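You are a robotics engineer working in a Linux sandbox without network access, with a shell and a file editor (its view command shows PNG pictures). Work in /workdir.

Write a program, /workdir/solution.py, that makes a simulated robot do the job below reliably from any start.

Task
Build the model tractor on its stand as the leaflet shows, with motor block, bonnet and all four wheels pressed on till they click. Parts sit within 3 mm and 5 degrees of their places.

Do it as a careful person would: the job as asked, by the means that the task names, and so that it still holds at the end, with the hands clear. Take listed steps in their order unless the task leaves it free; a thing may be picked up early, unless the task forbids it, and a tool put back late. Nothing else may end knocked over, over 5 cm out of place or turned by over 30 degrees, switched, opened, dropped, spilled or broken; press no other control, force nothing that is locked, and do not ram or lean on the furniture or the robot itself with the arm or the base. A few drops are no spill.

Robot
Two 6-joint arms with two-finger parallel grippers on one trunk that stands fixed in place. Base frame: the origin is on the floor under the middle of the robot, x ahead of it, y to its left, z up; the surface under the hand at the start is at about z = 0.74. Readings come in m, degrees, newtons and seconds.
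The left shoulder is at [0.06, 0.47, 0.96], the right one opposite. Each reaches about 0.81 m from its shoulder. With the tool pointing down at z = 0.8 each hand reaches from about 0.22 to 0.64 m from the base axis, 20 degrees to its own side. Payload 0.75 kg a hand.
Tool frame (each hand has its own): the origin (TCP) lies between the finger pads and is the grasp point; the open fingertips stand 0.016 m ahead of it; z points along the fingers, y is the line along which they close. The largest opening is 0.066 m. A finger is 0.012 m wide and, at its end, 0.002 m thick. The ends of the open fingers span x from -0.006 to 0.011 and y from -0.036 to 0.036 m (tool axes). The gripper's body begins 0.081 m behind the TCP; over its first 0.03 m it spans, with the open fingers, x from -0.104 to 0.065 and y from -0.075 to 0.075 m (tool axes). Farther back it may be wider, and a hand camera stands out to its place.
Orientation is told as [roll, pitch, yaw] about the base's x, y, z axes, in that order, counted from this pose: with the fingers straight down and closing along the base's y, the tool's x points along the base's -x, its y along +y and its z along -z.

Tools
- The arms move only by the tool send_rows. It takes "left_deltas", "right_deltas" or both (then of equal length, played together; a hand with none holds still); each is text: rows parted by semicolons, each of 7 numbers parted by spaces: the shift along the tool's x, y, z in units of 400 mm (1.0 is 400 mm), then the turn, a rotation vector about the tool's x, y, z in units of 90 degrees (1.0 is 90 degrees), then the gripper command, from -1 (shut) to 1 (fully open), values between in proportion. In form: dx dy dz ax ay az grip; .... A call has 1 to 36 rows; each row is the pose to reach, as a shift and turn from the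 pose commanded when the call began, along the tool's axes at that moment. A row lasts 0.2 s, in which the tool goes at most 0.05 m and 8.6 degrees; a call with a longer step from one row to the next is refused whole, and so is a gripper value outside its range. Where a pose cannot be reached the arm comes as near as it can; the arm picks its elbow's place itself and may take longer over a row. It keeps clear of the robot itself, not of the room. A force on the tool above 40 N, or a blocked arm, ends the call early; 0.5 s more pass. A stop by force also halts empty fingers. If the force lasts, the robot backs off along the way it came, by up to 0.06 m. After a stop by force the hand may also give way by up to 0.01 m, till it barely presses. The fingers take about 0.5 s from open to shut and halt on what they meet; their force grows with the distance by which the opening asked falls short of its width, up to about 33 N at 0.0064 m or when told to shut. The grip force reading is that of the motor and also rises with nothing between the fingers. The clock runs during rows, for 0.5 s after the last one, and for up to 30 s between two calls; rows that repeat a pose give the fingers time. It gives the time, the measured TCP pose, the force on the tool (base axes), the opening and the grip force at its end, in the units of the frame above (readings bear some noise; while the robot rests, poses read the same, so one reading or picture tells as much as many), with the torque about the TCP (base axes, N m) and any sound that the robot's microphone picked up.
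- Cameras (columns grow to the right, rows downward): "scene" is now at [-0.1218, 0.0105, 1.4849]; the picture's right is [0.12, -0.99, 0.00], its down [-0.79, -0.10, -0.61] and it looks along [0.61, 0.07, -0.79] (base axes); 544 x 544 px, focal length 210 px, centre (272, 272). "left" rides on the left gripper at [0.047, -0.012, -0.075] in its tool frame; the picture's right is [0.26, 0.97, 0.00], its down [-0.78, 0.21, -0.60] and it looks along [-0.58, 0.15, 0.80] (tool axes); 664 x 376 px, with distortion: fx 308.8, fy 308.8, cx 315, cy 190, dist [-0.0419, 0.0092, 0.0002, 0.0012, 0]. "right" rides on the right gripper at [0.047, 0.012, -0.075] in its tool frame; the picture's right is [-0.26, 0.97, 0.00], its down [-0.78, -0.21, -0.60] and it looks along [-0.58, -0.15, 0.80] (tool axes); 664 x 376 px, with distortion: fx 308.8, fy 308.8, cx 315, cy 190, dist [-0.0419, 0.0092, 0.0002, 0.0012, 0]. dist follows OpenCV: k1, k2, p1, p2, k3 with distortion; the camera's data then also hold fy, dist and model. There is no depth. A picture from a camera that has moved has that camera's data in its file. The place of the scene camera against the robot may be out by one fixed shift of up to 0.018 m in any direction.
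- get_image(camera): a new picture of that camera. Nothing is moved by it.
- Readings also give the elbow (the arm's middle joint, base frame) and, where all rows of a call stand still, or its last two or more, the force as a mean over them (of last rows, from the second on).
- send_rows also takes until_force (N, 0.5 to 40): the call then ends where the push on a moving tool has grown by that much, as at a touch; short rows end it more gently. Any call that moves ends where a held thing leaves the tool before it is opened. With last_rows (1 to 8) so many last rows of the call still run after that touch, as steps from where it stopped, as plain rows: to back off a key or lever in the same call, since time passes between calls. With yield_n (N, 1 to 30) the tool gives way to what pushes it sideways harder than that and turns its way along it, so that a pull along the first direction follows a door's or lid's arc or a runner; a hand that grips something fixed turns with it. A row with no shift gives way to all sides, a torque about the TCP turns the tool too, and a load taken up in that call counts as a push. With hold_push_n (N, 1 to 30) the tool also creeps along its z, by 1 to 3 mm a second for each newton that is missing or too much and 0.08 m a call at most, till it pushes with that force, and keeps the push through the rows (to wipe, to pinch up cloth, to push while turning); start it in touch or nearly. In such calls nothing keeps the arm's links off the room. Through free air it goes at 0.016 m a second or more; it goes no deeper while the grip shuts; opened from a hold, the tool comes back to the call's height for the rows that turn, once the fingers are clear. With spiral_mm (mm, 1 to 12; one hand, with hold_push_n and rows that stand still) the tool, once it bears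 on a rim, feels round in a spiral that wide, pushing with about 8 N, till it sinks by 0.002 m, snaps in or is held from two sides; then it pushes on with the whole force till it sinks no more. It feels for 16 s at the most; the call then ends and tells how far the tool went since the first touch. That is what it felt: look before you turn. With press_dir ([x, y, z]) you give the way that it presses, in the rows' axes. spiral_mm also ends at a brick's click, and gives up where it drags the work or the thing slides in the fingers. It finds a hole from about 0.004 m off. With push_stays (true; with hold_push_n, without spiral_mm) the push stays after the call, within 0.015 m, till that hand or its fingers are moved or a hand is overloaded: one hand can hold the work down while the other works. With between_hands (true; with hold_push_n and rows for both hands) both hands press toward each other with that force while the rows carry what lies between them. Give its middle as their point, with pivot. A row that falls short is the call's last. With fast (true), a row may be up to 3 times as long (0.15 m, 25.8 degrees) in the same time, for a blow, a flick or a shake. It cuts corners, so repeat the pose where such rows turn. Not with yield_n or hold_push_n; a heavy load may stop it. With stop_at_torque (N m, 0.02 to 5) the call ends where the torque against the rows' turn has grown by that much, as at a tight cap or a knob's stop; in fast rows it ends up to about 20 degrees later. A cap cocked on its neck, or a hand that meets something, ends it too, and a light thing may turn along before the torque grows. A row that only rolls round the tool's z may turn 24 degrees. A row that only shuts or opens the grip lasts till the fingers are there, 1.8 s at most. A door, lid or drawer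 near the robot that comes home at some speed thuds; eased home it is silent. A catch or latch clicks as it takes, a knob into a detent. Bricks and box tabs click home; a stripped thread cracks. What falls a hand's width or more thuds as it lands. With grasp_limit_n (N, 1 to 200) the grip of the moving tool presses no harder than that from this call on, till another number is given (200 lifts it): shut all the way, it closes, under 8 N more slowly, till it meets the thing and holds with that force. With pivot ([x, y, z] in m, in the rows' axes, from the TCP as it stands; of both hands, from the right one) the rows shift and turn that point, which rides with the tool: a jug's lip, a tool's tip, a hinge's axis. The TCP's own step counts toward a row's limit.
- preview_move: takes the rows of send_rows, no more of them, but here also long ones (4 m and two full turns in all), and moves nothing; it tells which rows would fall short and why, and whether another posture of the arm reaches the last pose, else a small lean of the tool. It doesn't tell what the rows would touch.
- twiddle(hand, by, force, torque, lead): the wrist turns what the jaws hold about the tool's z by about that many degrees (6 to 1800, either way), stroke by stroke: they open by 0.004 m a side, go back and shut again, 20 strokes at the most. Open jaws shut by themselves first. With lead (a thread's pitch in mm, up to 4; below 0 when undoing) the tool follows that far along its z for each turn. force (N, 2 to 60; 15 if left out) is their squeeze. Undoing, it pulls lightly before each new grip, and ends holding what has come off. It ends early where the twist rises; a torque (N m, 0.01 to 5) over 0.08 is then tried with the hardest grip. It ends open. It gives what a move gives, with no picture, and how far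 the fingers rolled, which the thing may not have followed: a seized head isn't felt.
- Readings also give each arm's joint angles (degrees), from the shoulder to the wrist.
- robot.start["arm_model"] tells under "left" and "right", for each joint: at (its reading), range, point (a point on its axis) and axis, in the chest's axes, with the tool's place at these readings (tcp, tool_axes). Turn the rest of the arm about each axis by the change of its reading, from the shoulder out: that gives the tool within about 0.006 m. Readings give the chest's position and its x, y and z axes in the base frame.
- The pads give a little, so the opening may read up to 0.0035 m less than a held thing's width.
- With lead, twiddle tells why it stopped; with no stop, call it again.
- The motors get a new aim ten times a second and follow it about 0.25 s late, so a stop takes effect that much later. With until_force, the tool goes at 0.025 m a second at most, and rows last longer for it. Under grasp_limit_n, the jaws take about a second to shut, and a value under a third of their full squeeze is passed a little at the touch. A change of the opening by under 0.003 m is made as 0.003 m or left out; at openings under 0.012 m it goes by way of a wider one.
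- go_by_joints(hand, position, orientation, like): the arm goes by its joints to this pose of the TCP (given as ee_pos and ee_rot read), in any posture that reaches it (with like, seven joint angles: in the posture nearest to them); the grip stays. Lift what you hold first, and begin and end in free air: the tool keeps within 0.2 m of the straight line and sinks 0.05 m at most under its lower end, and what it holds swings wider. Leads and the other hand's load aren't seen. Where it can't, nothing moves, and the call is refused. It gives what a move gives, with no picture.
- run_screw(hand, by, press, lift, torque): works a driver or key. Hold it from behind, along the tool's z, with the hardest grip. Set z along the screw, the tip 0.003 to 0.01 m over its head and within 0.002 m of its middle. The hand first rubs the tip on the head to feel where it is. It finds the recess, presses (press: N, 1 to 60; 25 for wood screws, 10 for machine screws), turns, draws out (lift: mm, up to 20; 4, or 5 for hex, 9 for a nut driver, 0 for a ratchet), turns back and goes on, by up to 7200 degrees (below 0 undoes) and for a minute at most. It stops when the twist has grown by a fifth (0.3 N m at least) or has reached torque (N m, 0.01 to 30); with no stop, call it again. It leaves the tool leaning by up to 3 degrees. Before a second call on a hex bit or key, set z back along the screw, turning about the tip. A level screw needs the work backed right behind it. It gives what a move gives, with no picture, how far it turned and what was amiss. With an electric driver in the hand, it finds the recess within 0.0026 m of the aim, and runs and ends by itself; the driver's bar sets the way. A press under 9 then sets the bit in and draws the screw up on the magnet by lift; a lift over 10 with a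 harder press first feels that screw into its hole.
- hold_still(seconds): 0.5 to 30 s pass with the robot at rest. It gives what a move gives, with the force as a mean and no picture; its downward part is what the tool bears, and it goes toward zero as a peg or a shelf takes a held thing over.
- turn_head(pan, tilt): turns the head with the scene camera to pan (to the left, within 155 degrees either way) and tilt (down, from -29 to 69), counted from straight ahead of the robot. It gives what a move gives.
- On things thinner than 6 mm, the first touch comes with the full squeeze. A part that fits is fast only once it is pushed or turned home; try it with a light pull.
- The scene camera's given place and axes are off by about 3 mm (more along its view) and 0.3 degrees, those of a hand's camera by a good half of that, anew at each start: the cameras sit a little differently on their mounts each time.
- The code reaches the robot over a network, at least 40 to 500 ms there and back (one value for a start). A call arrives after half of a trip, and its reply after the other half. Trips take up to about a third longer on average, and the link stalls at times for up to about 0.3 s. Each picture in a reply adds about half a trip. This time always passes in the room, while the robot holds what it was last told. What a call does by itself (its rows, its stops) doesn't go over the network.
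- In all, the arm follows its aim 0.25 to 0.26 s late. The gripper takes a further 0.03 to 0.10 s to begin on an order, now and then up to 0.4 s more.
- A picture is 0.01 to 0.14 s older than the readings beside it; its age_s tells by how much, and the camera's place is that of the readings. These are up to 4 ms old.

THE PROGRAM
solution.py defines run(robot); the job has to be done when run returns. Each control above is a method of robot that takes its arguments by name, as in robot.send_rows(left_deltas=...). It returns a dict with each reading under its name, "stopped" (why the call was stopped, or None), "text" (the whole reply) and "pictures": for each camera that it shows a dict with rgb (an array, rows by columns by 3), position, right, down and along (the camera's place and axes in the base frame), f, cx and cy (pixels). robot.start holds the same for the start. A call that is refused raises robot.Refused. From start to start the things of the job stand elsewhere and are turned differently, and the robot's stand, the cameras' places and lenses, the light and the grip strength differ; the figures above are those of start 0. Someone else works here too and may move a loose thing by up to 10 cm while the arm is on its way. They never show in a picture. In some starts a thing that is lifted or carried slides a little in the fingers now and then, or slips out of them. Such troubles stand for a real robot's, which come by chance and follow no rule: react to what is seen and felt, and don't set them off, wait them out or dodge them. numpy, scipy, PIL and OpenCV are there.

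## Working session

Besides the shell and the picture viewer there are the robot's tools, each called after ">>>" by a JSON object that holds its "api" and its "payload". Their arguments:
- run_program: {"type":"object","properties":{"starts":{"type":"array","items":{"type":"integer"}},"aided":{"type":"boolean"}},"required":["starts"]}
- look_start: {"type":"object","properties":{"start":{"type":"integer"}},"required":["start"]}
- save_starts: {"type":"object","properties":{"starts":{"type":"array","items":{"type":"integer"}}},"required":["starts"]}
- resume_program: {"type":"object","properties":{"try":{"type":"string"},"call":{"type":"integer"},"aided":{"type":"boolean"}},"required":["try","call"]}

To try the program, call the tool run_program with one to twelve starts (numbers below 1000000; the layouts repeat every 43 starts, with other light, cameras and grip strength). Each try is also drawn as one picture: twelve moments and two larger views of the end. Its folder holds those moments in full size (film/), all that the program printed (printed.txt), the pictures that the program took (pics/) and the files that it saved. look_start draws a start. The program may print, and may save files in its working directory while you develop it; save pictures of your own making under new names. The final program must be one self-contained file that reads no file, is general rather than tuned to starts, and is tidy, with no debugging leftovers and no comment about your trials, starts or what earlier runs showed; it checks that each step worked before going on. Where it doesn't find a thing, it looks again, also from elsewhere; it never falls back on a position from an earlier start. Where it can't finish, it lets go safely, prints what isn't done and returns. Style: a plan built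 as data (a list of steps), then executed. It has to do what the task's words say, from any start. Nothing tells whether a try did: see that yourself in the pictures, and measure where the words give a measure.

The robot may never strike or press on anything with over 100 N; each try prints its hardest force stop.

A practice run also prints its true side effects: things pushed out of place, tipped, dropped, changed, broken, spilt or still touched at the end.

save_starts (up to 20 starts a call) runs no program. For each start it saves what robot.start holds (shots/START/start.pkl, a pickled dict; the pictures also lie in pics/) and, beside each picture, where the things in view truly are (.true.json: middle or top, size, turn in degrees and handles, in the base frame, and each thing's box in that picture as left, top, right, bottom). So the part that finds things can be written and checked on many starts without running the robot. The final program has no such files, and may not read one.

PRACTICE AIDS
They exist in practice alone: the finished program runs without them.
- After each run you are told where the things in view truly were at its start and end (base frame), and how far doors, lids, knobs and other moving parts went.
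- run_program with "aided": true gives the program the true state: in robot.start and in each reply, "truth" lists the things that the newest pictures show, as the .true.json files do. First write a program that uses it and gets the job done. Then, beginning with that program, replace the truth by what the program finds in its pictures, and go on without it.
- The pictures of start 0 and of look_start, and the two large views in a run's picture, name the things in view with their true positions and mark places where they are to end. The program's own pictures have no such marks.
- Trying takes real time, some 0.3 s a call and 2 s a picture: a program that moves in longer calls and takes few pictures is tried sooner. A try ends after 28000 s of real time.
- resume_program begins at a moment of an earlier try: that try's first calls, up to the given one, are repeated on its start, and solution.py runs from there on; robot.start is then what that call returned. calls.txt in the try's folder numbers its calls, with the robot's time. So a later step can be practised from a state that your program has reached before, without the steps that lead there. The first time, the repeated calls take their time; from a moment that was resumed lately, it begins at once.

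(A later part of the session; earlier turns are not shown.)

```bash
cd /workdir; ls; wc -l src/*; cat src/a_geom.py src/b_solids.py src/c0_colours.py
```

```text
dev
pics
runs
shots
solution.py
src
src_v1
src_v2
start0
v
   110 src/a_geom.py
   165 src/b_solids.py
    27 src/c0_colours.py
   146 src/c1_models.py
   249 src/d_vision.py
   340 src/e_arms.py
   144 src/f_kit.py
    68 src/g_space.py
   189 src/h_search.py
   112 src/h_ways.py
   259 src/i_skills.py
   115 src/j_handle.py
   294 src/k_build.py
    49 src/l_plan.py
  2267 total
"""Builds the model tractor on its stand. Lengths are in mm, poses are 4 x 4 matrices."""
import copy
import itertools
from contextlib import contextmanager, suppress
from dataclasses import dataclass, replace
from functools import cached_property, lru_cache

import cv2
import numpy as np
from scipy.spatial import ConvexHull
from scipy.spatial.transform import Rotation

# ---------------------------------------------------------------- geometry

X, Y, Z = np.eye(3)


def pose(rotation=np.eye(3), place=(0, 0, 0)):
    matrix = np.eye(4)
    matrix[:3, :3], matrix[:3, 3] = rotation, place
    return matrix


def shift(x=0.0, y=0.0, z=0.0):
    return pose(place=(x, y, z))


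def exp_rot(vector):
    return cv2.Rodrigues(np.asarray(vector, float))[0]


def log_rot(rotation):
    return Rotation.from_matrix(rotation[:3, :3]).as_rotvec()


def turn(axis, degrees):
    return pose(exp_rot(np.asarray(axis, float) * np.radians(degrees)))


def inverse(matrix):
    return pose(matrix[:3, :3].T, -matrix[:3, :3].T @ matrix[:3, 3])


def apply(matrix, points):
    return np.asarray(points, float) @ matrix[:3, :3].T + matrix[:3, 3]


def unit(vectors):
    return vectors / np.maximum(np.linalg.norm(vectors, axis=-1, keepdims=True), 1e-9)


def twist(vector):
    """The pose for a shift and a rotation vector, given as six numbers."""
    return pose(exp_rot(vector[3:6]), vector[:3])


def untwist(matrix):
    return np.r_[matrix[:3, 3], log_rot(matrix)]


def apart(a, b):
    """Distance and angle in degrees between two poses."""
    step = untwist(inverse(a) @ b)
    return np.linalg.norm(step[:3]), np.degrees(np.linalg.norm(step[3:]))


def squared_up(axes, place):
    u, _, v = np.linalg.svd(np.array(axes, float).T)
    return pose(u @ v, place)


def swing(a, b):
    """The shortest turn that takes direction a to direction b."""
    axis = np.cross(a, b)
    if np.linalg.norm(axis) < 1e-9:
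        axis = np.cross(a, X if abs(a[0]) < 0.9 else Y) * 1e-6
    return pose(exp_rot(unit(axis) * np.arctan2(np.linalg.norm(np.cross(a, b)), np.dot(a, b))))


def angle(a, b):
    return np.degrees(np.arccos(np.clip(np.dot(unit(a), unit(b)), -1, 1)))


def heading(matrix):
    return np.degrees(np.arctan2(matrix[1, 0], matrix[0, 0]))


def wrap(degrees):
    return (degrees + 180) % 360 - 180


def adjoint(matrix):
    """Carries a twist from the axes of a pose into the axes in which that pose is given."""
    rotation = matrix[:3, :3]
    return np.block([[rotation, np.cross(matrix[:3, 3], rotation.T).T], [np.zeros((3, 3)), rotation]])


def spread(mm, degrees):
    """The covariance of a twist; each of the two may be one number or three."""
    return np.diag(np.r_[np.broadcast_to(mm, 3), np.radians(np.broadcast_to(degrees, 3))] ** 2)


def moved(matrix, step):
    return shift(*step) @ matrix


def circle(radius, count, laps=1):
    """Points round the z axis."""
    phases = np.arange(count) * 2 * np.pi * laps / count
    return np.c_[np.cos(phases), np.sin(phases), np.zeros(count)] * np.reshape(radius, (-1, 1))
# ---------------------------------------------------------------- solid models


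@dataclass
class Solid:
    """A convex body lofted through rings of corners and grown by a radius."""
    rings: np.ndarray
    colour: str
    radius: float = 0.0
    creased: bool = True

    def at(self, matrix):
        return Solid(apply(matrix, self.rings), self.colour, self.radius, self.creased)


def box(x0, x1, y0, y1, z0, z1, colour, radius=0.0):
    (x0, x1), (y0, y1), (z0, z1) = [(min(p) + radius, max(p) - radius) for p in ((x0, x1), (y0, y1), (z0, z1))]
    rings = [[(x0, y0, z), (x1, y0, z), (x1, y1, z), (x0, y1, z)] for z in (z0, z1)]
    return Solid(np.array(rings, float), colour, radius, min(x1 - x0, y1 - y0, z1 - z0) + 2 * radius > 1.5)


def lathe(foot, axis, profile, colour, sides=14):
    """A round body about an axis through foot; profile lists (height, radius)."""
    around = np.arange(sides) * 2 * np.pi / sides
    grow = 2 / (1 + np.cos(np.pi / sides))
    rings = [np.c_[grow * r * np.cos(around), grow * r * np.sin(around), np.full(sides, h)] for h, r in profile]
    thick = abs(profile[-1][0] - profile[0][0]) > 1.5
    return Solid(np.array(rings), colour, 0.0, thick).at(shift(*foot) @ swing(Z, unit(np.array(axis, float))))


def rod(start, end, radius, colour):
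    step = np.subtract(end, start).astype(float)
    solid = lathe(start, step, [(0, radius), (np.linalg.norm(step), radius)], colour, 10)
    solid.creased = False
    return solid


def prism(outline, y0, y1, colour, radius=0.0):
    """A convex outline in x and z, drawn out along y."""
    return Solid(np.array([[(x, y, z) for x, z in outline] for y in (y0, y1)], float), colour, radius)


def peg(x, y, z, radius=2.5, height=8.0, axis=Z):
    return lathe((x, y, z), axis, [(0, radius), (height - 2.5, radius), (height, radius * 0.55)], 'steel', 12)


def spot(place, axis, radius, colour, sides=14):
    return lathe(place, axis, [(0, radius), (0.15, radius)], colour, sides)


class Model:
    """Solids made ready for ray casting and for finding their visible edges."""

    def __init__(self, solids):
        self.solids = solids
        self.planes, ends, sides, owner, count = [], [], [], [], 0
        for index, solid in enumerate(solids):
            rings = solid.rings
            levels, n = rings.shape[:2]
            following = np.roll(rings, -1, 1)
            bands = np.cross(following[1:] - rings[:-1], rings[1:] - following[:-1]).reshape(-1, 3)
            caps = np.cross(rings[[0, -1]], following[[0, -1]]).sum(1)
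            normals = unit(np.vstack([bands, caps]))
            middles = np.vstack([(rings[:-1] + following[:-1] + rings[1:] + following[1:]).reshape(-1, 3) / 4,
                                 rings[[0, -1]].mean(1)])
            normals *= np.where(((middles - rings.mean((0, 1))) * normals).sum(1) < 0, -1, 1)[:, None]
            self.planes.append((normals, (normals * middles).sum(1) + solid.radius))
            corner = np.arange(levels * n).reshape(levels, n)
            face = np.vstack([np.full(n, len(bands)), corner[:-1], np.full(n, len(bands) + 1)])
            ends.append(count + np.c_[np.r_[corner.ravel(), corner[:-1].ravel()],
                                      np.r_[np.roll(corner, -1, 1).ravel(), corner[1:].ravel()]])
            sides.append(normals[np.c_[np.r_[face[:-1].ravel(), corner[:-1].ravel()],
                                       np.r_[face[1:].ravel(), np.roll(corner[:-1], 1, 1).ravel()]]])
            owner.append(np.full(len(ends[-1]), index))
            count += levels * n
        self.corners = np.vstack([s.rings.reshape(-1, 3) for s in solids])
        self.ends, self.sides, self.owner = np.vstack(ends), np.vstack(sides), np.concatenate(owner)
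        self.radii = np.array([s.radius for s in solids])
        self.colours = np.array([COLOUR_NAMES.index(s.colour) for s in solids])
        self.creased = (np.array([s.creased for s in solids])[self.owner]
                        & ((self.sides[:, 0] * self.sides[:, 1]).sum(1) < 0.5))
        self.middles = np.array([s.rings.mean((0, 1)) for s in solids])
        self.reaches = self.radii + [np.linalg.norm(s.rings - m, axis=2).max() for s, m in zip(solids, self.middles)]
        self.middle = (self.corners.min(0) + self.corners.max(0)) / 2
        self.reach = np.linalg.norm(self.corners - self.middle, axis=1).max()
        sharp = np.flatnonzero(self.creased)
        for side in (0, 1):
            beside = (self.corners[self.ends[sharp]].mean(1) - self.sides[sharp, 1 - side] * 0.3
                      + self.sides[sharp, side] * (0.2 + self.radii[self.owner[sharp], None]))
            self.creased[sharp[self.distance(beside) < 0]] = False

    def cast(self, eye, rays, skip=None):
        """Depth, solid and surface normal where each unit ray first meets the model."""
        depth, hit, normal = np.full(len(rays), np.inf), np.full(len(rays), -1), np.zeros((len(rays), 3))
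        offsets = self.middles - eye
        near = offsets @ rays.T > np.sqrt(np.maximum((offsets ** 2).sum(1) - self.reaches ** 2, 0))[:, None]
        near[(offsets ** 2).sum(1) < self.reaches ** 2] = True
        if skip is not None:
            near[skip, np.arange(len(rays))] = False
        for index in np.flatnonzero(near.any(1)):
            which = np.flatnonzero(near[index])
            normals, heights = self.planes[index]
            slope = normals @ rays[which].T + 1e-12
            reach = (heights - normals @ eye)[:, None] / slope
            entries = np.where(slope < 0, reach, -np.inf)
            enter = entries.max(0)
            nearer = (enter < np.where(slope > 0, reach, np.inf).min(0)) & (enter > 0) & (enter < depth[which])
            which = which[nearer]
            depth[which], hit[which], normal[which] = enter[nearer], index, normals[entries[:, nearer].argmax(0)]
        return depth, hit, normal

    def edges(self, eye, spacing):
        """Points on the outlines and creases seen from eye, spacing radians apart, hidden or not."""
        a, b = self.corners[self.ends[:, 0]], self.corners[self.ends[:, 1]]
        sight = (a + b) / 2 - eye
        distance = np.linalg.norm(sight, axis=1)
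        facing = np.einsum('eij,ej->ei', self.sides, sight) / distance[:, None]
        outline = (facing[:, 0] < 0) != (facing[:, 1] < 0)
        usable = outline | (self.creased & (facing.max(1) < -0.15))
        length = np.linalg.norm(np.cross(b - a, sight), axis=1) / distance ** 2 * usable
        total = np.cumsum(length)
        marks = np.arange(spacing / 2, total[-1], spacing)
        edge = np.searchsorted(total, marks)
        share = 1 - (total[edge] - marks) / length[edge]
        along = (b - a)[edge]
        points = a[edge] + along * share[:, None]
        bisector = unit(self.sides[edge].sum(1))
        across = unit(np.cross(along, points - eye))
        across *= np.where((across * bisector).sum(1) < 0, -1, 1)[:, None]
        points += np.where(outline[edge, None], across, bisector) * self.radii[self.owner[edge], None]
        return points, across, outline[edge], edge, share

    def distance(self, points):
        """For each point about how far it lies outside the model (below zero inside)."""
        gaps = np.linalg.norm(points[:, None] - self.middles, axis=2) - self.reaches
        result = np.full(len(points), 15.0)
        for index in np.flatnonzero((gaps < 15).any(0)):
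            which = np.flatnonzero(gaps[:, index] < 15)
            normals, heights = self.planes[index]
            result[which] = np.minimum(result[which], (points[which] @ normals.T - heights).max(1))
        return result

    @cached_property
    def main_colour(self):
        return np.bincount(self.colours, [ConvexHull(s.rings.reshape(-1, 3)).area for s in self.solids]).argmax()

    @cached_property
    def hull(self):
        ways = unit(np.array(list(itertools.product((-1, 0, 1), repeat=3)), float))
        return ConvexHull(np.vstack([(s.rings.reshape(-1, 1, 3) + ways * s.radius).reshape(-1, 3) for s in self.solids]))

    @cached_property
    def extremes(self):
        return self.hull.points[self.hull.vertices]

    @cached_property
    def shell(self):
        """Points all over the model's surface."""
        a, b = self.corners[self.ends[:, 0]], self.corners[self.ends[:, 1]]
        a, b = (end + unit(self.sides.sum(1)) * self.radii[self.owner, None] for end in (a, b))
        edges = np.vstack([np.linspace(p, q, 2 + int(np.linalg.norm(q - p) / 2.5)) for p, q in zip(a, b)])
        axes = [np.arange(low + 1, high, 4.0) for low, high in zip(edges.min(0), edges.max(0))]
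        grid = np.array(np.meshgrid(*axes)).reshape(3, -1).T
        points = np.vstack([edges[self.distance(edges) > -0.5], grid[abs(self.distance(grid) + 2) < 2]])
        return points[np.unique(np.rint(points / 2), axis=0, return_index=True)[1]]
# ---------------------------------------------------------------- what the things look like

# Log brightness, log red over green and log green over blue against the table's white: mean and spread of each.
COLOURS = {
    'blue': (-0.75, 0.45, -0.09, 0.06, -0.26, 0.07),
    'frame': (-0.75, 0.50, 0.00, 0.035, -0.05, 0.045),
    'black': (-1.40, 0.45, 0.07, 0.07, 0.05, 0.10),
    'steel': (-0.60, 0.55, 0.02, 0.11, 0.05, 0.10),
    'teal': (-0.80, 0.45, -0.70, 0.30, -0.02, 0.06),
    'grey': (-0.52, 0.35, 0.035, 0.045, 0.01, 0.07),
    'cream': (-0.45, 0.42, 0.10, 0.05, 0.25, 0.08),
    'yellow': (-0.60, 0.45, 0.29, 0.10, 0.90, 0.25),
    'brown': (-1.08, 0.40, 0.44, 0.11, 0.22, 0.11),
    'red': (-0.85, 0.40, 0.75, 0.16, 0.45, 0.18),
    'copper': (-1.05, 0.35, 0.40, 0.14, 0.28, 0.16),
    'orange': (-0.55, 0.35, 0.30, 0.18, 0.38, 0.22),
    'bars': (-1.00, 0.50, 0.11, 0.08, 0.20, 0.15),
    'pipe': (-0.70, 0.35, 0.06, 0.07, 0.07, 0.11),
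    'table': (-0.05, 0.35, 0.00, 0.025, 0.00, 0.035),
    'wood': (-0.18, 0.35, 0.15, 0.035, 0.24, 0.055),
}
COLOUR_NAMES = list(COLOURS)
COLOUR_MEANS = np.array(list(COLOURS.values()), np.float32)[:, 0::2]
COLOUR_SPREADS = np.array(list(COLOURS.values()), np.float32)[:, 1::2]


COLOUR_PEAKS = (COLOUR_SPREADS[-1].prod() / COLOUR_SPREADS.prod(1)) ** 0.25
```

```bash
cd /workdir; cat src/e_arms.py
```

```text
# ---------------------------------------------------------------- the arms


def about(axis, radians):
    c, s = np.cos(radians), np.sin(radians)
    return np.array([[[1, 0, 0], [0, c, -s], [0, s, c]], [[c, 0, s], [0, 1, 0], [-s, 0, c]],
                     [[c, -s, 0], [s, c, 0], [0, 0, 1]]][axis])


class Linkage:
    """An arm's geometry: waist, shoulder, elbow and a wrist of three joints. Angles are in radians."""
    JOINTS = ((2, -1), (1, 1), (1, 1), (0, -1), (1, 1), (0, -1))
    DRIVEN = [0, 1, 3, 4, 5, 6]
    FLANGE = np.array([-Z, Y, X]).T
    BULK = Model(hand(40)[-4:]).corners

    def __init__(self, model, chest):
        points = apply(chest, np.array(model['point']) * 1000)
        tool = chest @ squared_up(model['tool_axes'], np.array(model['tcp']) * 1000)
        self.shoulder = points[1]
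        self.upper, self.fore, self.hand = np.linalg.norm(np.diff([*points[[1, 3, 5]], tool[:3, 3]], axis=0), axis=1)
        room = np.radians(np.array(model['range']) - np.array(model['at'])[:, None])[self.DRIVEN]
        axes = np.array(model['axis'])[self.DRIVEN] @ chest[:3, :3].T
        room *= np.sign((self.motion(self.angles(tool))[1][3:].T * axes).sum(1))[:, None]
        self.lowest, self.highest = np.sort(self.angles(tool)[:, None] + room).T

    def tool(self, angles):
        return self.motion(angles)[0]

    def motion(self, angles):
        """The tool's pose, and how it shifts and turns in the base frame with each joint."""
        rotation, place, axes, pivots = np.eye(3), self.shoulder, [], []
        for (axis, sign), value, length in zip(self.JOINTS, angles, (0, self.upper, self.fore, 0, 0, self.hand)):
            axes.append(rotation[:, axis] * sign)
            pivots.append(place)
            rotation = rotation @ about(axis, sign * value)
            place = place + rotation[:, 0] * length
        return pose(rotation @ self.FLANGE, place), np.c_[np.cross(axes, place - pivots), axes].T

    def wrist(self, tool):
        return tool[..., :3, 3] - self.hand * tool[..., :3, 2] - self.shoulder

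    def angles(self, tool):
        """The joint angles for one pose or for an array of poses."""
        x, y, z = np.moveaxis(self.wrist(tool), -1, 0)
        a, b = self.upper, self.fore
        bend = np.arccos(np.clip((x * x + y * y + z * z - a * a - b * b) / (2 * a * b), -1, 1))
        waist = np.arctan2(y, x)
        pitch = bend - np.arctan2(z, np.hypot(x, y)) - np.arctan2(b * np.sin(bend), a + b * np.cos(bend))
        cw, sw, cp, sp = np.cos(waist), np.sin(waist), np.cos(pitch), np.sin(pitch)
        forearm = np.stack([cw * cp, sw * cp, -sp, -sw, cw, 0 * cw, cw * sp, sw * sp, cp], -1).reshape(*x.shape, 3, 3)
        n = forearm @ tool[..., :3, :3] @ self.FLANGE.T
        return np.stack([-waist, pitch - bend, bend, -np.arctan2(n[..., 1, 0], -n[..., 2, 0]),
                         np.arccos(np.clip(n[..., 0, 0], -1, 1)), -np.arctan2(n[..., 0, 1], n[..., 0, 2])], -1)

    def spare(self, tool):
        """How far poses lie inside the arm's reach: in mm of stretch or from the trunk, or in half degrees of a joint."""
        angles, stretch = self.angles(tool), np.linalg.norm(self.wrist(tool), axis=-1)
        joints = np.minimum(np.minimum(angles - self.lowest, self.highest - angles).min(-1) - 0.14, angles[..., 4] - 0.2)
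        x, z = (tool[..., row, :3] @ self.BULK.T + tool[..., row, 3:] for row in (0, 2))
        trunk = np.maximum(x - 160, z - 975).min(-1)
        return np.min([stretch - 200, self.upper + self.fore - 14 - stretch, np.degrees(joints) * 2, trunk], axis=0)

    def reaches(self, tool):
        return self.spare(tool) > 0


# ---------------------------------------------------------------- what the robot believes


class Belief:
    """A Kalman filter over the arms' errors, the cameras' mounts and the poses of the things."""
    SIZE = 180

    def __init__(self):
        self.members = []
        self.covariance = np.zeros((self.SIZE, self.SIZE))

    def enrol(self, member, covariance):
        first = self.members[-1].slot.stop if self.members else 0
        member.belief, member.slot = self, slice(first, first + len(covariance))
        self.members.append(member)
        self.covariance[member.slot, member.slot] = covariance

    def rewrite(self, slot, rows, noise):
        """Makes one member's error a linear function of all errors, plus fresh noise."""
        change = np.eye(self.SIZE)
        change[slot] = rows
        self.covariance = change @ self.covariance @ change.T
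        self.covariance[slot, slot] += noise

    def relation(self, viewer, frame):
        """The pose of frame in viewer, its covariance and how it depends on all errors."""
        viewer_pose, viewer_rows = viewer.linearised() if viewer else (np.eye(4), np.zeros((6, self.SIZE)))
        frame_pose, frame_rows = frame.linearised()
        relative = inverse(viewer_pose) @ frame_pose
        rows = frame_rows - adjoint(inverse(relative)) @ viewer_rows
        return relative, rows @ self.covariance @ rows.T + spread(0.05, 0.03), rows

    def absorb(self, viewer, frame, fit):
        """Takes in a fit that was made against the relation of these two."""
        expected, prior, rows = self.relation(viewer, frame)
        gain = self.covariance @ rows.T @ np.linalg.inv(prior)
        posterior = np.linalg.inv(np.linalg.inv(prior) + fit.information)
        self.covariance = self.covariance - gain @ (prior - posterior) @ gain.T
        self.covariance = (self.covariance + self.covariance.T) / 2
        corrections = gain @ untwist(inverse(expected) @ fit.in_camera)
        for member in self.members:
            member.correct(corrections[member.slot])

    def constrain(self, viewer, frame, jacobian, misses, spreads):
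        """Takes in that some measures of the frame's pose in viewer should grow by misses."""
        expected, prior, _ = self.relation(viewer, frame)
        weighted = np.transpose(jacobian) / np.square(spreads)
        step = np.linalg.solve(np.linalg.inv(prior) + weighted @ jacobian, weighted @ misses)
        self.absorb(viewer, frame, Fit(expected @ twist(step), weighted @ jacobian, 1.0, 0))


class Frame:
    """An estimated pose that rides on a parent (an arm or another frame) or stands on the table."""

    def __init__(self, belief, parent, local, covariance):
        self.parent, self.local = parent, local
        belief.enrol(self, covariance)

    @property
    def pose(self):
        return self.parent.pose @ self.local if self.parent else self.local

    def linearised(self):
        rows = np.zeros((6, Belief.SIZE))
        if self.parent:
            rows = adjoint(inverse(self.local)) @ self.parent.linearised()[1]
        rows[:, self.slot] += np.eye(6)
        return self.pose, rows

    def correct(self, step):
        self.local = self.local @ twist(step)

    def own(self, covariance, axes):
        """A covariance that is given in other axes, in the frame's own."""
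        carry = adjoint(inverse(self.pose) @ axes)
        return carry @ covariance @ carry.T

    def loosen(self, covariance, axes):
        self.belief.covariance[self.slot, self.slot] += self.own(covariance, axes)

    def restart(self, parent, local, covariance, axes):
        self.parent, self.local = parent, local
        self.belief.rewrite(self.slot, 0, self.own(covariance, axes))

    def hand_to(self, parent):
        """The frame stays where it is and rides on another parent from now on."""
        where, rows = self.linearised()
        self.parent, self.local = parent, inverse(parent.pose) @ where if parent else where
        if parent:
            rows = rows - adjoint(inverse(self.local)) @ parent.linearised()[1]
        self.belief.rewrite(self.slot, rows, 0)


# ---------------------------------------------------------------- the robot

WIDEST = 66.0


def read_tool(readings, name):
    rotation = Rotation.from_euler('xyz', readings[name + '_ee_rot'], degrees=True).as_matrix()
    return pose(rotation @ np.diag([-1.0, 1, -1]), np.array(readings[name + '_ee_pos']) * 1000)


@lru_cache(maxsize=None)
def finger_model(gap):
    return Model(fingers(gap))


@lru_cache(maxsize=None)
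def hand_model(gap):
    return Model(hand(gap))


class Arm(Linkage):
    """One arm. Its true joint angles are the read ones plus a fixed offset and a wobble that changes with posture."""
    OFFSET = np.radians([1.0, 1.0, 1.0, 3.5, 3.5, 3.5])
    WOBBLE = np.radians([0.06, 0.12, 0.15, 0.3, 0.3, 0.3])
    TRAIL = np.radians([[0.02, 0.4, 0.45, -0.4, -0.05, 0.2], [-0.02, -1.3, -0.2, -0.4, -0.15, 0.2]])
    STIFFNESS = np.array([70.0, 260, 240, 50, 70, 9.5]) * 1000

    def __init__(self, name, start, belief):
        super().__init__(start['arm_model'][name], squared_up(start['chest axes'], np.array(start['chest position']) * 1000))
        self.name, self.side = name, np.sign(self.shoulder[1])
        self.aim, self.aim_exact = read_tool(start, name), True
        self.read = self.angles(self.aim)
        self.errors, self.lag, self.trim = np.zeros((2, 6)), np.zeros(6), np.zeros(6)
        self.opening, self.cast = WIDEST, np.array([1.03, 1.0, 0.96])
        belief.enrol(self, np.diag(np.r_[self.OFFSET, self.WOBBLE] ** 2))
        self.camera = Frame(belief, self, inverse(self.aim) @ Picture(start['pictures'][name]).read_pose, spread(1.7, 0.18))
        self.update(start)

    @property
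    def joints(self):
        return self.read + self.errors.sum(0)

    @property
    def pose(self):
        return self.tool(self.joints)

    def linearised(self):
        tool, jacobian = self.motion(self.joints)
        rows = np.zeros((6, Belief.SIZE))
        rows[:, self.slot] = np.tile(np.kron(np.eye(2), tool[:3, :3].T) @ jacobian, 2)
        return tool, rows

    def correct(self, step):
        self.errors += step.reshape(2, 6)

    def update(self, readings):
        read = self.angles(read_tool(readings, self.name))
        kept = np.exp(-abs(read - self.read).sum())
        wobble = slice(self.slot.start + 6, self.slot.stop)
        self.belief.rewrite(wobble, np.eye(Belief.SIZE)[wobble] * kept, np.diag(self.WOBBLE ** 2) * (1 - kept ** 2))
        self.errors[1] *= kept
        self.read, self.gap = read, readings[self.name + '_finger_gap'] * 1000

    def orders_for(self, path):
        """The joint angles to command for a path: friction makes each joint trail by the way that it turns."""
        orders = []
        for before, joints in zip([self.joints] + path, path):
            turning = np.clip((joints - before) / 0.008, -1, 1)
            slack = abs(turning) * (np.where(turning > 0, *self.TRAIL) - self.lag)
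            if not orders and abs(slack).max() > 0.005:
                orders.append(self.read + self.lag + self.trim + 0.8 * slack)
            self.lag = self.lag + slack
            orders.append(joints - self.errors.sum(0) + self.lag + self.trim)
        return orders

    def anchor(self):
        """Takes the present command as the one that holds the arm, free of contact, where it is."""
        self.trim = self.angles(self.aim) - self.read - self.lag

    def point_motion(self, point):
        """How a point in the tool shifts, and how the tool turns, with each joint."""
        tool, jacobian = self.motion(self.joints)
        return jacobian[:3] + np.cross(jacobian[3:].T, tool[:3, :3] @ point).T, jacobian[3:]

    def sag(self, force, point):
        """How far the soft joints must be commanded beyond their place to push with this force at a point in the tool."""
        return self.point_motion(point)[0].T @ force / self.STIFFNESS

    def sway(self, step, point, way):
        """Steps of waist and wrist, which stick least, that shift a point in the tool across the way."""
        shifts, turns = self.point_motion(point)
        across = np.eye(3) - np.outer(way, way)
        system = np.vstack([across @ shifts, 0.3 * way @ shifts, 25 * turns, np.diag([10.0, 500, 500, 4, 4, 4])])
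        return np.linalg.lstsq(system, np.r_[across @ step, np.zeros(10)], rcond=None)[0]

    def lose_aim(self, lag):
        self.aim, self.aim_exact = self.tool(self.read + lag), False

    def rows(self, aims):
        steps = [untwist(inverse(self.aim) @ aim) / ([400] * 3 + [np.pi / 2] * 3) for aim in aims]
        return '; '.join(' '.join(f'{value:.6f}' for value in (*step, self.opening / WIDEST * 2 - 1)) for step in steps)

    def aims_through(self, orders, pace):
        """Commanded poses, one a row, along a path in joint space; pace is the longest step in mm."""
        aims, before = [], self.angles(self.aim)
        for order in orders:
            samples = [self.tool(joints) for joints in np.linspace(before, order, 5)]
            mm, degrees = 4 * np.max([apart(a, b) for a, b in zip(samples, samples[1:])], axis=0)
            count = max(1, int(np.ceil(max(mm / pace, degrees / 7.5, abs(order - before).max() / 0.2))))
            aims += [self.tool(joints) for joints in np.linspace(before, order, count + 1)[1:]]
            before = order
        return aims


class Rig:
    """The robot's controls, with the book-keeping that they need."""

    def __init__(self, robot):
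        self.robot, self.belief, self.clicks = robot, Belief(), 0
        self.arms = self.left, self.right = [Arm(name, robot.start, self.belief) for name in ('left', 'right')]

    def other(self, arm):
        return self.right if arm is self.left else self.left

    def note(self, reply):
        for arm in self.arms:
            arm.update(reply)
        self.clicks += 'snap' in reply['text'] or 'click' in reply['text']
        return reply['stopped'] or ('out of reach' if 'out of reach' in reply['text'] else '')

    def play(self, arm, aims):
        """Sends commanded poses, one a row. True if the motion was stopped."""
        for first in range(0, len(aims), 36):
            piece = aims[first:first + 36]
            stopped = self.note(self.robot.send_rows(**{arm.name + '_deltas': arm.rows(piece)}))
            if stopped:
                arm.lose_aim(0 if 'now the measured one' in stopped else arm.lag)
                return True
            arm.aim = piece[-1]
        return False

    def command(self, arm, orders, pace):
        aims = arm.aims_through(orders, pace)
        return self.play(arm, aims + aims[-1:] * (2 if pace > 12 else 1))

    def grip(self, arm, opening):
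        arm.opening = min(opening, WIDEST)
        self.play(arm, [arm.aim])

    def resync(self, arm):
        """After a stop the commanded pose is known only roughly; an absolute move in free air makes it exact."""
        if not arm.aim_exact:
            angles = Rotation.from_matrix(arm.aim[:3, :3] @ np.diag([-1.0, 1, -1])).as_euler('xyz', degrees=True)
            with suppress(self.robot.Refused):
                reply = self.robot.go_by_joints(hand=arm.name, position=list(arm.aim[:3, 3] / 1000), orientation=list(angles))
                arm.aim_exact = not self.note(reply)

    def picture(self, arm):
        return self.develop(arm, Picture(self.robot.get_image(camera=arm.name)['pictures'][arm.name]))

    def develop(self, arm, picture):
        """Gives a picture its pose, the fingers' place in it and the table's white."""
        picture.pose = arm.camera.pose
        picture.block(finger_model(round(arm.gap, 1)), arm.pose)
        picture.block(hand_model(round(self.other(arm).gap)), self.other(arm).pose)
        grid = picture.grid(6).reshape(-1, 2)
        x, y, _ = picture.ground(grid).T
        column, row = grid[picture.shows(grid) & (x > 260) & (x < 660) & (abs(y) < 480)].T
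        if len(row) > 50:
            rgb = cv2.blur(picture.rgb, (3, 3))[row, column]
            red = rgb[:, 0] / arm.cast[0]
            picture.white = (arm.cast * np.percentile(red[red > 0.5 * np.percentile(red, 93)], 60)).astype(np.float32)
            bright, red_over_green, green_over_blue = picture.tones(rgb).T
            table = rgb[(bright > -0.25) & (abs(red_over_green) < 0.08) & (abs(green_over_blue) < 0.1) & (rgb.max(1) < 250)]
            if len(table) > 100:
                arm.cast += (np.median(table / table[:, 1:2], axis=0) - arm.cast) * len(table) / (len(table) + 1000)
        picture.restore_red()
        return picture
```

```bash
cd /workdir; cat src/f_kit.py src/g_space.py src/h_ways.py
```

```text
# ---------------------------------------------------------------- the parts and how they can be held


FINGERTIP = np.array([3.0, 0, 16.4])
PAD = FINGERTIP - list(itertools.product((-3, 0, 3), [0], range(3, 13)))


@dataclass(eq=False)
class Grasp:
    """The tool's pose in the part's axes, the width that the fingers meet, and how much is to be said against it."""
    tool: np.ndarray
    width: float
    cost: float


@dataclass(eq=False)
class Kind:
    """grips: (middle, closing axis, width, cost). turns: how many turns about its z leave the part looking the same."""
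    name: str
    model: Model
    grips: list
    turns: int = 1
    travel: float = 8.0
    clicks: bool = False

    @cached_property
    def likenesses(self):
        return np.array([turn(Z, 360 * count / self.turns) for count in range(self.turns)])

    @cached_property
    def grasps(self):
        grasps, shell = [], self.model.shell
        for (middle, axis, width, cost), side, degrees, (depth, shallow) in itertools.product(
                self.grips, SIDES, range(0, 360, 15), ((5.0, 0), (0.0, 5), (-5.0, 15))):
            along = apply(turn(axis, degrees), X if axis is Z else Z)
            tool = pose(np.array([np.cross(side * axis, along), side * axis, along]).T, middle) @ shift(*Z * depth - FINGERTIP)
            if max(self.model.distance(apply(tool, PAD + Y * pad * width / 2)).min() for pad in SIDES) > 2.3:
                continue
            body, closed, opened = apply(inverse(tool), shell), hand_model(width), hand_model(min(WIDEST, width + 8))
            if all(closed.distance(body + X * aside).min() > -1.2 for aside in (2, -2)) and all(
                    opened.distance(body + Z * back).min() > 1.5 for back in (10, 22)):
                grasps.append(Grasp(tool, width, cost + shallow))
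        return grasps

    @cached_property
    def sockets(self):
        return [middle for solid, middle in zip(self.model.solids, self.model.middles) if middle[2] < 0 and solid.colour == 'black']

    @cached_property
    def centre_of_mass(self):
        axes = [np.linspace(low, high, 25) for low, high in zip(self.model.extremes.min(0), self.model.extremes.max(0))]
        grid = np.array(np.meshgrid(*axes)).reshape(3, -1).T
        return grid[self.model.distance(grid) < 0].mean(0)

    @cached_property
    def rests(self):
        """The turns in which the part can lie on a table, each with the angle by which it may be tipped."""
        ways = unit(np.array([[np.cos(t), np.sin(t)] for t in np.radians(np.arange(0, 360, 5))]))
        rests = []
        for down in np.vstack([np.eye(3), -np.eye(3), self.model.hull.equations[:, :3]]):
            lying = swing(down, -Z)
            points = apply(lying, self.model.extremes - self.centre_of_mass)
            rise = points[:, 2] - points[:, 2].min()
            margin = (points[rise < 0.4, :2] @ ways.T).max(0).min()
            rests.append((lying, np.degrees(np.arctan2(margin, -points[:, 2].min()))))
        distinct = []
        for lying, tipping in sorted(rests, key=lambda rest: -rest[1] - 3 * (abs(rest[0][2, :3]).max() > 0.9999)):
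            if tipping > 4.5 and all(angle(lying[2, :3], (known @ like)[2, :3]) > 25
                                   for known, _ in distinct for like in self.likenesses):
                distinct.append((lying, tipping))
        return distinct

    @cached_property
    def flips(self):
        """The turns about its middle after which the part fills much the same space and may be mistaken for itself."""
        body = self.model.shell[::5]
        turns = [shift(*self.centre_of_mass) @ pose(turned) @ shift(*-self.centre_of_mass)
                 for turned in Rotation.create_group('O').as_matrix()]
        return self.unlike([flip for flip in turns if np.mean(self.model.distance(apply(flip, body)) > 3) < 0.25], 10)

    def alike(self, where, others, degrees):
        """Whether the part at this pose is turned much as at another one, or at one of several."""
        traces = np.einsum('aij,bij->ab', (where @ self.likenesses)[:, :3, :3], np.reshape(others, (-1, 4, 4))[:, :3, :3])
        return traces.max(initial=-1) >= 1 + 2 * np.cos(np.radians(degrees))

    def unlike(self, poses, degrees):
        """Leaves out each pose that is turned like an earlier one."""
        kept = []
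        for where in poses:
            if not self.alike(where, kept, degrees):
                kept.append(where)
        return kept

    def standing(self, turned, x, y, floor):
        """The pose with that turn in which the part's middle is over x, y and it touches the floor."""
        middle = apply(turned, self.model.middle)
        return shift(x - middle[0], y - middle[1], floor - apply(turned, self.model.extremes)[:, 2].min()) @ turned


ROUND = 24

CHASSIS = Kind('chassis', Model(chassis()), [((-19, 0, 72), Y, 30, 0), ((14, 0, 60), Y, 26, 0)])
MOTOR = Kind('motor block', Model(motor()), [((2, 0, 15), Y, 27, 0), ((0, 0, 14), X, 58, 15), ((0, 0, 15), Z, 30, 0)], clicks=True)
GRILLE = Kind('grille', Model(grille()), [((0, 0, 24), X, 16, 0), ((0, 0, 15), X, 16, 3), ((-4, 0, 12), Y, 30, 10), ((0, 0, 15), Z, 30, 0)])
DASH = Kind('dash', Model(dash()), [((0, 0, 19), Y, 30, 0), ((0, 0, 18), X, 20, 3)])
BONNET = Kind('bonnet', Model(bonnet()), [((-5, 0, 7), Y, 33, 0), ((0, 0, 7), Z, 14, 0)], clicks=True)
REAR_WHEEL = Kind('rear wheel', Model(rear_wheel()), [((29, 0, 10.5), Z, 21, 0)], ROUND, 16.5, True)
FRONT_WHEEL = Kind('front wheel', Model(front_wheel()), [((0, 0, 6.5), Y, 48, 0), ((14, 0, 6.5), Z, 13, 10)], ROUND, 9.6, True)
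BALLAST = Kind('ballast', Model(ballast()), [((0, 0, 11), Y, 34, 0), ((4, 0, 11), Y, 34, 6), ((0, 0, 11), X, 18, 0), ((0, 0, 9), Z, 18, 0)], 2)
SEAT = Kind('seat', Model(seat()), [((-2, 0, 16), Y, 30, 0), ((0, 0, 14), X, 27, 20)])
MUDGUARD = Kind('mudguard', Model(mudguard()), [((0, -2, 10), X, 28, 0), ((0, 16, 26), X, 56, 15), ((0, 16, 32), Y, 18, 15)])
ROLL_BAR = Kind('roll bar', Model(roll_bar()), [((0, 0, 58), Y, 49, 0), ((0, 0, 6), Y, 38, 0), ((0, 0, 6), X, 10, 0)], 2)
STEERING_WHEEL = Kind('steering wheel', Model(steering_wheel()), [((0, 0, 15), Y, 33, 0)], ROUND)
AIR_CLEANER = Kind('air cleaner', Model(air_cleaner()), [((0, 0, 17), Y, 16, 0)], ROUND)
EXHAUST = Kind('exhaust', Model(exhaust()), [((0, 0, 20), Y, 12, 0)], ROUND)
WHEELS = REAR_WHEEL, FRONT_WHEEL
EASIEST_FIRST = [REAR_WHEEL, FRONT_WHEEL, BONNET, MUDGUARD, DASH, BALLAST, AIR_CLEANER, SEAT, MOTOR, ROLL_BAR, STEERING_WHEEL,
                 GRILLE, EXHAUST]


class Thing(Frame):
    """The chassis or one part. place: where on the chassis it has been fitted. source: where it was picked up."""

    def __init__(self, belief, kind):
        super().__init__(belief, None, np.eye(4), spread(1, 1))
        self.kind, self.model, self.found = kind, kind.model, False
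        self.place = self.source = None
        self.held_gap, self.failures = 0.0, 0

    @property
    def middle(self):
        return apply(self.pose, self.model.middle)

    @property
    def grasp(self):
        """How the hand holds the thing at present."""
        return Grasp(inverse(self.local), round(self.held_gap + 1), 0.0)

    @property
    def level(self):
        """The base's axes at the thing's middle."""
        return shift(*self.middle)


# ---------------------------------------------------------------- free space

DOWN = pose(np.diag([-1.0, 1, -1]))
CELL = 3.0
CELLS = np.dstack(np.meshgrid(np.arange(160, 760, CELL), np.arange(-540, 540, CELL), indexing='ij'))


def cell_of(points):
    index = np.clip(np.rint((points[..., :2] - CELLS[0, 0]) / CELL), 0, np.array(CELLS.shape[:2]) - 1).astype(int)
    return index[..., 0], index[..., 1]


def pointing(azimuth, lean=0.0, roll=0.0):
    """The tool's turn: down, leaning toward the azimuth, then rolled about its own z."""
    return turn(Z, azimuth) @ turn(Y, -lean) @ DOWN @ turn(Z, roll)


def bearing(arm, point):
    return np.degrees(np.arctan2(*(point - arm.shoulder)[1::-1]))


class Space:
    """What a hand and its load must keep clear of: a cloud of points, a height for each cell and a far limit."""

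    def __init__(self, clouds, floor, far):
        self.points, self.floor, self.far = np.vstack([np.zeros((0, 3))] + clouds), floor, far

    def room(self, model, where):
        """How far the model is from touching anything, up to 15 mm."""
        corners = apply(where, model.corners)
        low, high = corners.min(0) - 15, corners.max(0) + 15
        near = self.points[((self.points > low) & (self.points < high)).all(1)]
        beyond = np.maximum(self.far - corners[:, 0] + 0.58 * (corners[:, 2] - TABLE), corners[:, 2] - 1080)
        return min(model.distance(apply(inverse(where), near)).min(initial=15), beyond.min(),
                   (corners[:, 2] - self.floor[cell_of(corners)]).min())

    def route(self, arm, goal, bodies):
        """Joint angles that lead to the goal, over the things if need be. bodies: (model, pose in the tool)."""
        def room(tool):
            return min(self.room(model, tool @ offset) for model, offset in bodies)

        def raised(tool, height):
            for inward in (0, 20, 45, 80):
                above = moved(tool, Z * max(0, height - tool[2, 3]) + unit((arm.shoulder - tool[:3, 3]) * [1, 1, 0]) * inward)
                if arm.reaches(above):
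                    return above
            return tool

        start = arm.pose
        ends = room(start), room(goal)
        low = min(start[2, 3], goal[2, 3])
        best = -np.inf, None
        for height in (low, max(start[2, 3], goal[2, 3], low + 40), 910, 960, 1010, 1060):
            corners = [arm.joints] + [arm.angles(tool) for tool in (raised(start, height), raised(goal, height), goal)]
            spare = np.inf
            for a, b in zip(corners, corners[1:]):
                for joints in np.linspace(a, b, 2 + int(abs(b - a).max() / 0.06))[1:]:
                    tool = arm.tool(joints)
                    wanted = min(12, *(end - 1 + 0.1 * apart(tool, at)[0] for end, at in zip(ends, (start, goal))))
                    spare = min(spare, room(tool) - wanted)
                    if spare < best[0]:
                        break
            best = max(best, (spare, corners[1:]), key=lambda option: option[0])
            if spare >= 0:
                break
        return best[1] if best[0] > -4 else None


# ---------------------------------------------------------------- choosing how to take a part to its place

REGRASP = 45.0


def strain(arm, tools, upright=0.006):
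    """What is to be said against each of these tool poses; infinite where the arm cannot work there."""
    lean = np.degrees(np.arccos(np.clip(-tools[..., 2, 2], -1, 1)))
    spare = np.min([arm.spare(near) for near in (tools, tools @ shift(z=-30), shift(z=30) @ tools)], axis=0)
    return np.where((spare > 0) & (lean < 76), upright * lean ** 2 + 0.5 * np.clip(20 - spare, 0, None), np.inf)


@dataclass
class Hold:
    """An arm's tool pose on a part that stands at some pose."""
    cost: float
    arm: Arm = None
    where: np.ndarray = None
    tool: np.ndarray = None
    width: float = 0.0


NO_HOLD = Hold(np.inf)


class Planner:
    """Finds the cheapest chain of grasps, with stops on the table between them if need be."""

    def __init__(self, arms, kind, goal, stops, space):
        """goal: the pose at which the part is to end. stops: gives (pose, cost) for places to set it down."""
        self.arms, self.kind, self.goal, self.space, self.find_stops = arms, kind, goal, space, stops
        self.rooms = {}
        self.tools = np.array([grasp.tool for grasp in kind.grasps])
        self.costs = np.array([grasp.cost for grasp in kind.grasps])
        self.finish = np.array([[self.to_goal(arm, grasp).cost for grasp in kind.grasps] for arm in arms])

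    def hold(self, arm, where, grasp, fitting=False):
        """The best way to have this grasp on the part at this pose."""
        wheres = where @ self.kind.likenesses
        costs = strain(arm, wheres @ grasp.tool, 0.03 if fitting else 0.006)
        hand = hand_model(min(WIDEST, grasp.width + (4 if fitting else 8)))
        for index in np.argsort(costs)[:min(6, (costs < 130).sum())]:
            tool, room = wheres[index] @ grasp.tool, 15.0
            for near in (tool, tool @ shift(z=-22), moved(tool, where[:3, 2] * 14 if fitting else Z * 14)):
                room = room if room < 0.5 else min(room, self.room(hand, near))
            if room >= 0.5:
                return Hold(costs[index] + 4 * max(0, 4 - room), arm, wheres[index], tool, grasp.width)
        return NO_HOLD

    def room(self, hand, tool):
        key = hand, tool.tobytes()
        if key not in self.rooms:
            self.rooms[key] = self.space.room(hand, tool)
        return self.rooms[key]

    def to_goal(self, arm, grasp):
        return self.hold(arm, self.goal, grasp, True)

    def rough(self, where):
        """For each arm and grasp, the cost at this pose with only the table in the way."""
        tools = (where @ self.kind.likenesses)[:, None] @ self.tools
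        floor = apply(where, self.kind.model.extremes)[:, 2].min()
        usable = tools[..., 2, 2] < -0.3
        for index, grasp in enumerate(self.kind.grasps):
            lowest = (tools[:, index, 2, :3] @ hand_model(min(WIDEST, grasp.width + 8)).extremes.T).min(1)
            usable[:, index] &= lowest + tools[:, index, 2, 3] > floor + 1.5
        costs = np.full((len(self.arms), *usable.shape), np.inf, np.float32)
        costs[:, usable] = [strain(arm, tools[usable]) for arm in self.arms]
        return costs.min(1)

    @cached_property
    def stops(self):
        """The poses for a stop, what each grasp costs at each, and what it costs to go on from each."""
        wheres, extra = zip(*self.find_stops())
        costs = np.array([self.rough(where) for where in wheres])
        onward = self.finish
        for _ in range(3):
            values = (costs + self.costs + onward).min((1, 2)) + extra + REGRASP
            onward = np.minimum(self.finish, (costs + values[:, None, None]).min(0))
        return wheres, values, onward

    def cheapest_pick(self, where, onward):
        bounds = self.rough(where) + self.costs + onward
        best = NO_HOLD
        for flat in np.argsort(bounds, axis=None):
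            side, index = np.unravel_index(flat, bounds.shape)
            if bounds[side, index] >= best.cost:
                break
            hold = self.hold(self.arms[side], where, self.kind.grasps[index])
            if hold.cost + self.costs[index] + onward[side, index] < best.cost:
                best = replace(hold, cost=hold.cost + self.costs[index] + onward[side, index])
        return best

    def pick(self, where):
        direct = self.cheapest_pick(where, self.finish)
        return direct if direct.cost < 1.4 * REGRASP else self.cheapest_pick(where, self.stops[2])

    def stop(self, arm, grasp):
        """Where best to set down a part that is held by this grasp."""
        wheres, values, onward = self.stops
        bounds = values + strain(arm, np.array(wheres)[:, None] @ self.kind.likenesses @ grasp.tool).min(1)
        best = NO_HOLD
        for index in np.argsort(bounds)[:200]:
            if bounds[index] >= best.cost - 10:
                break
            hold = self.hold(arm, wheres[index], grasp)
            if hold.cost < np.inf:
                cost = hold.cost + max(values[index], self.cheapest_pick(hold.where, onward).cost + REGRASP)
                best = replace(hold, cost=cost) if cost < best.cost else best
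        return best
```

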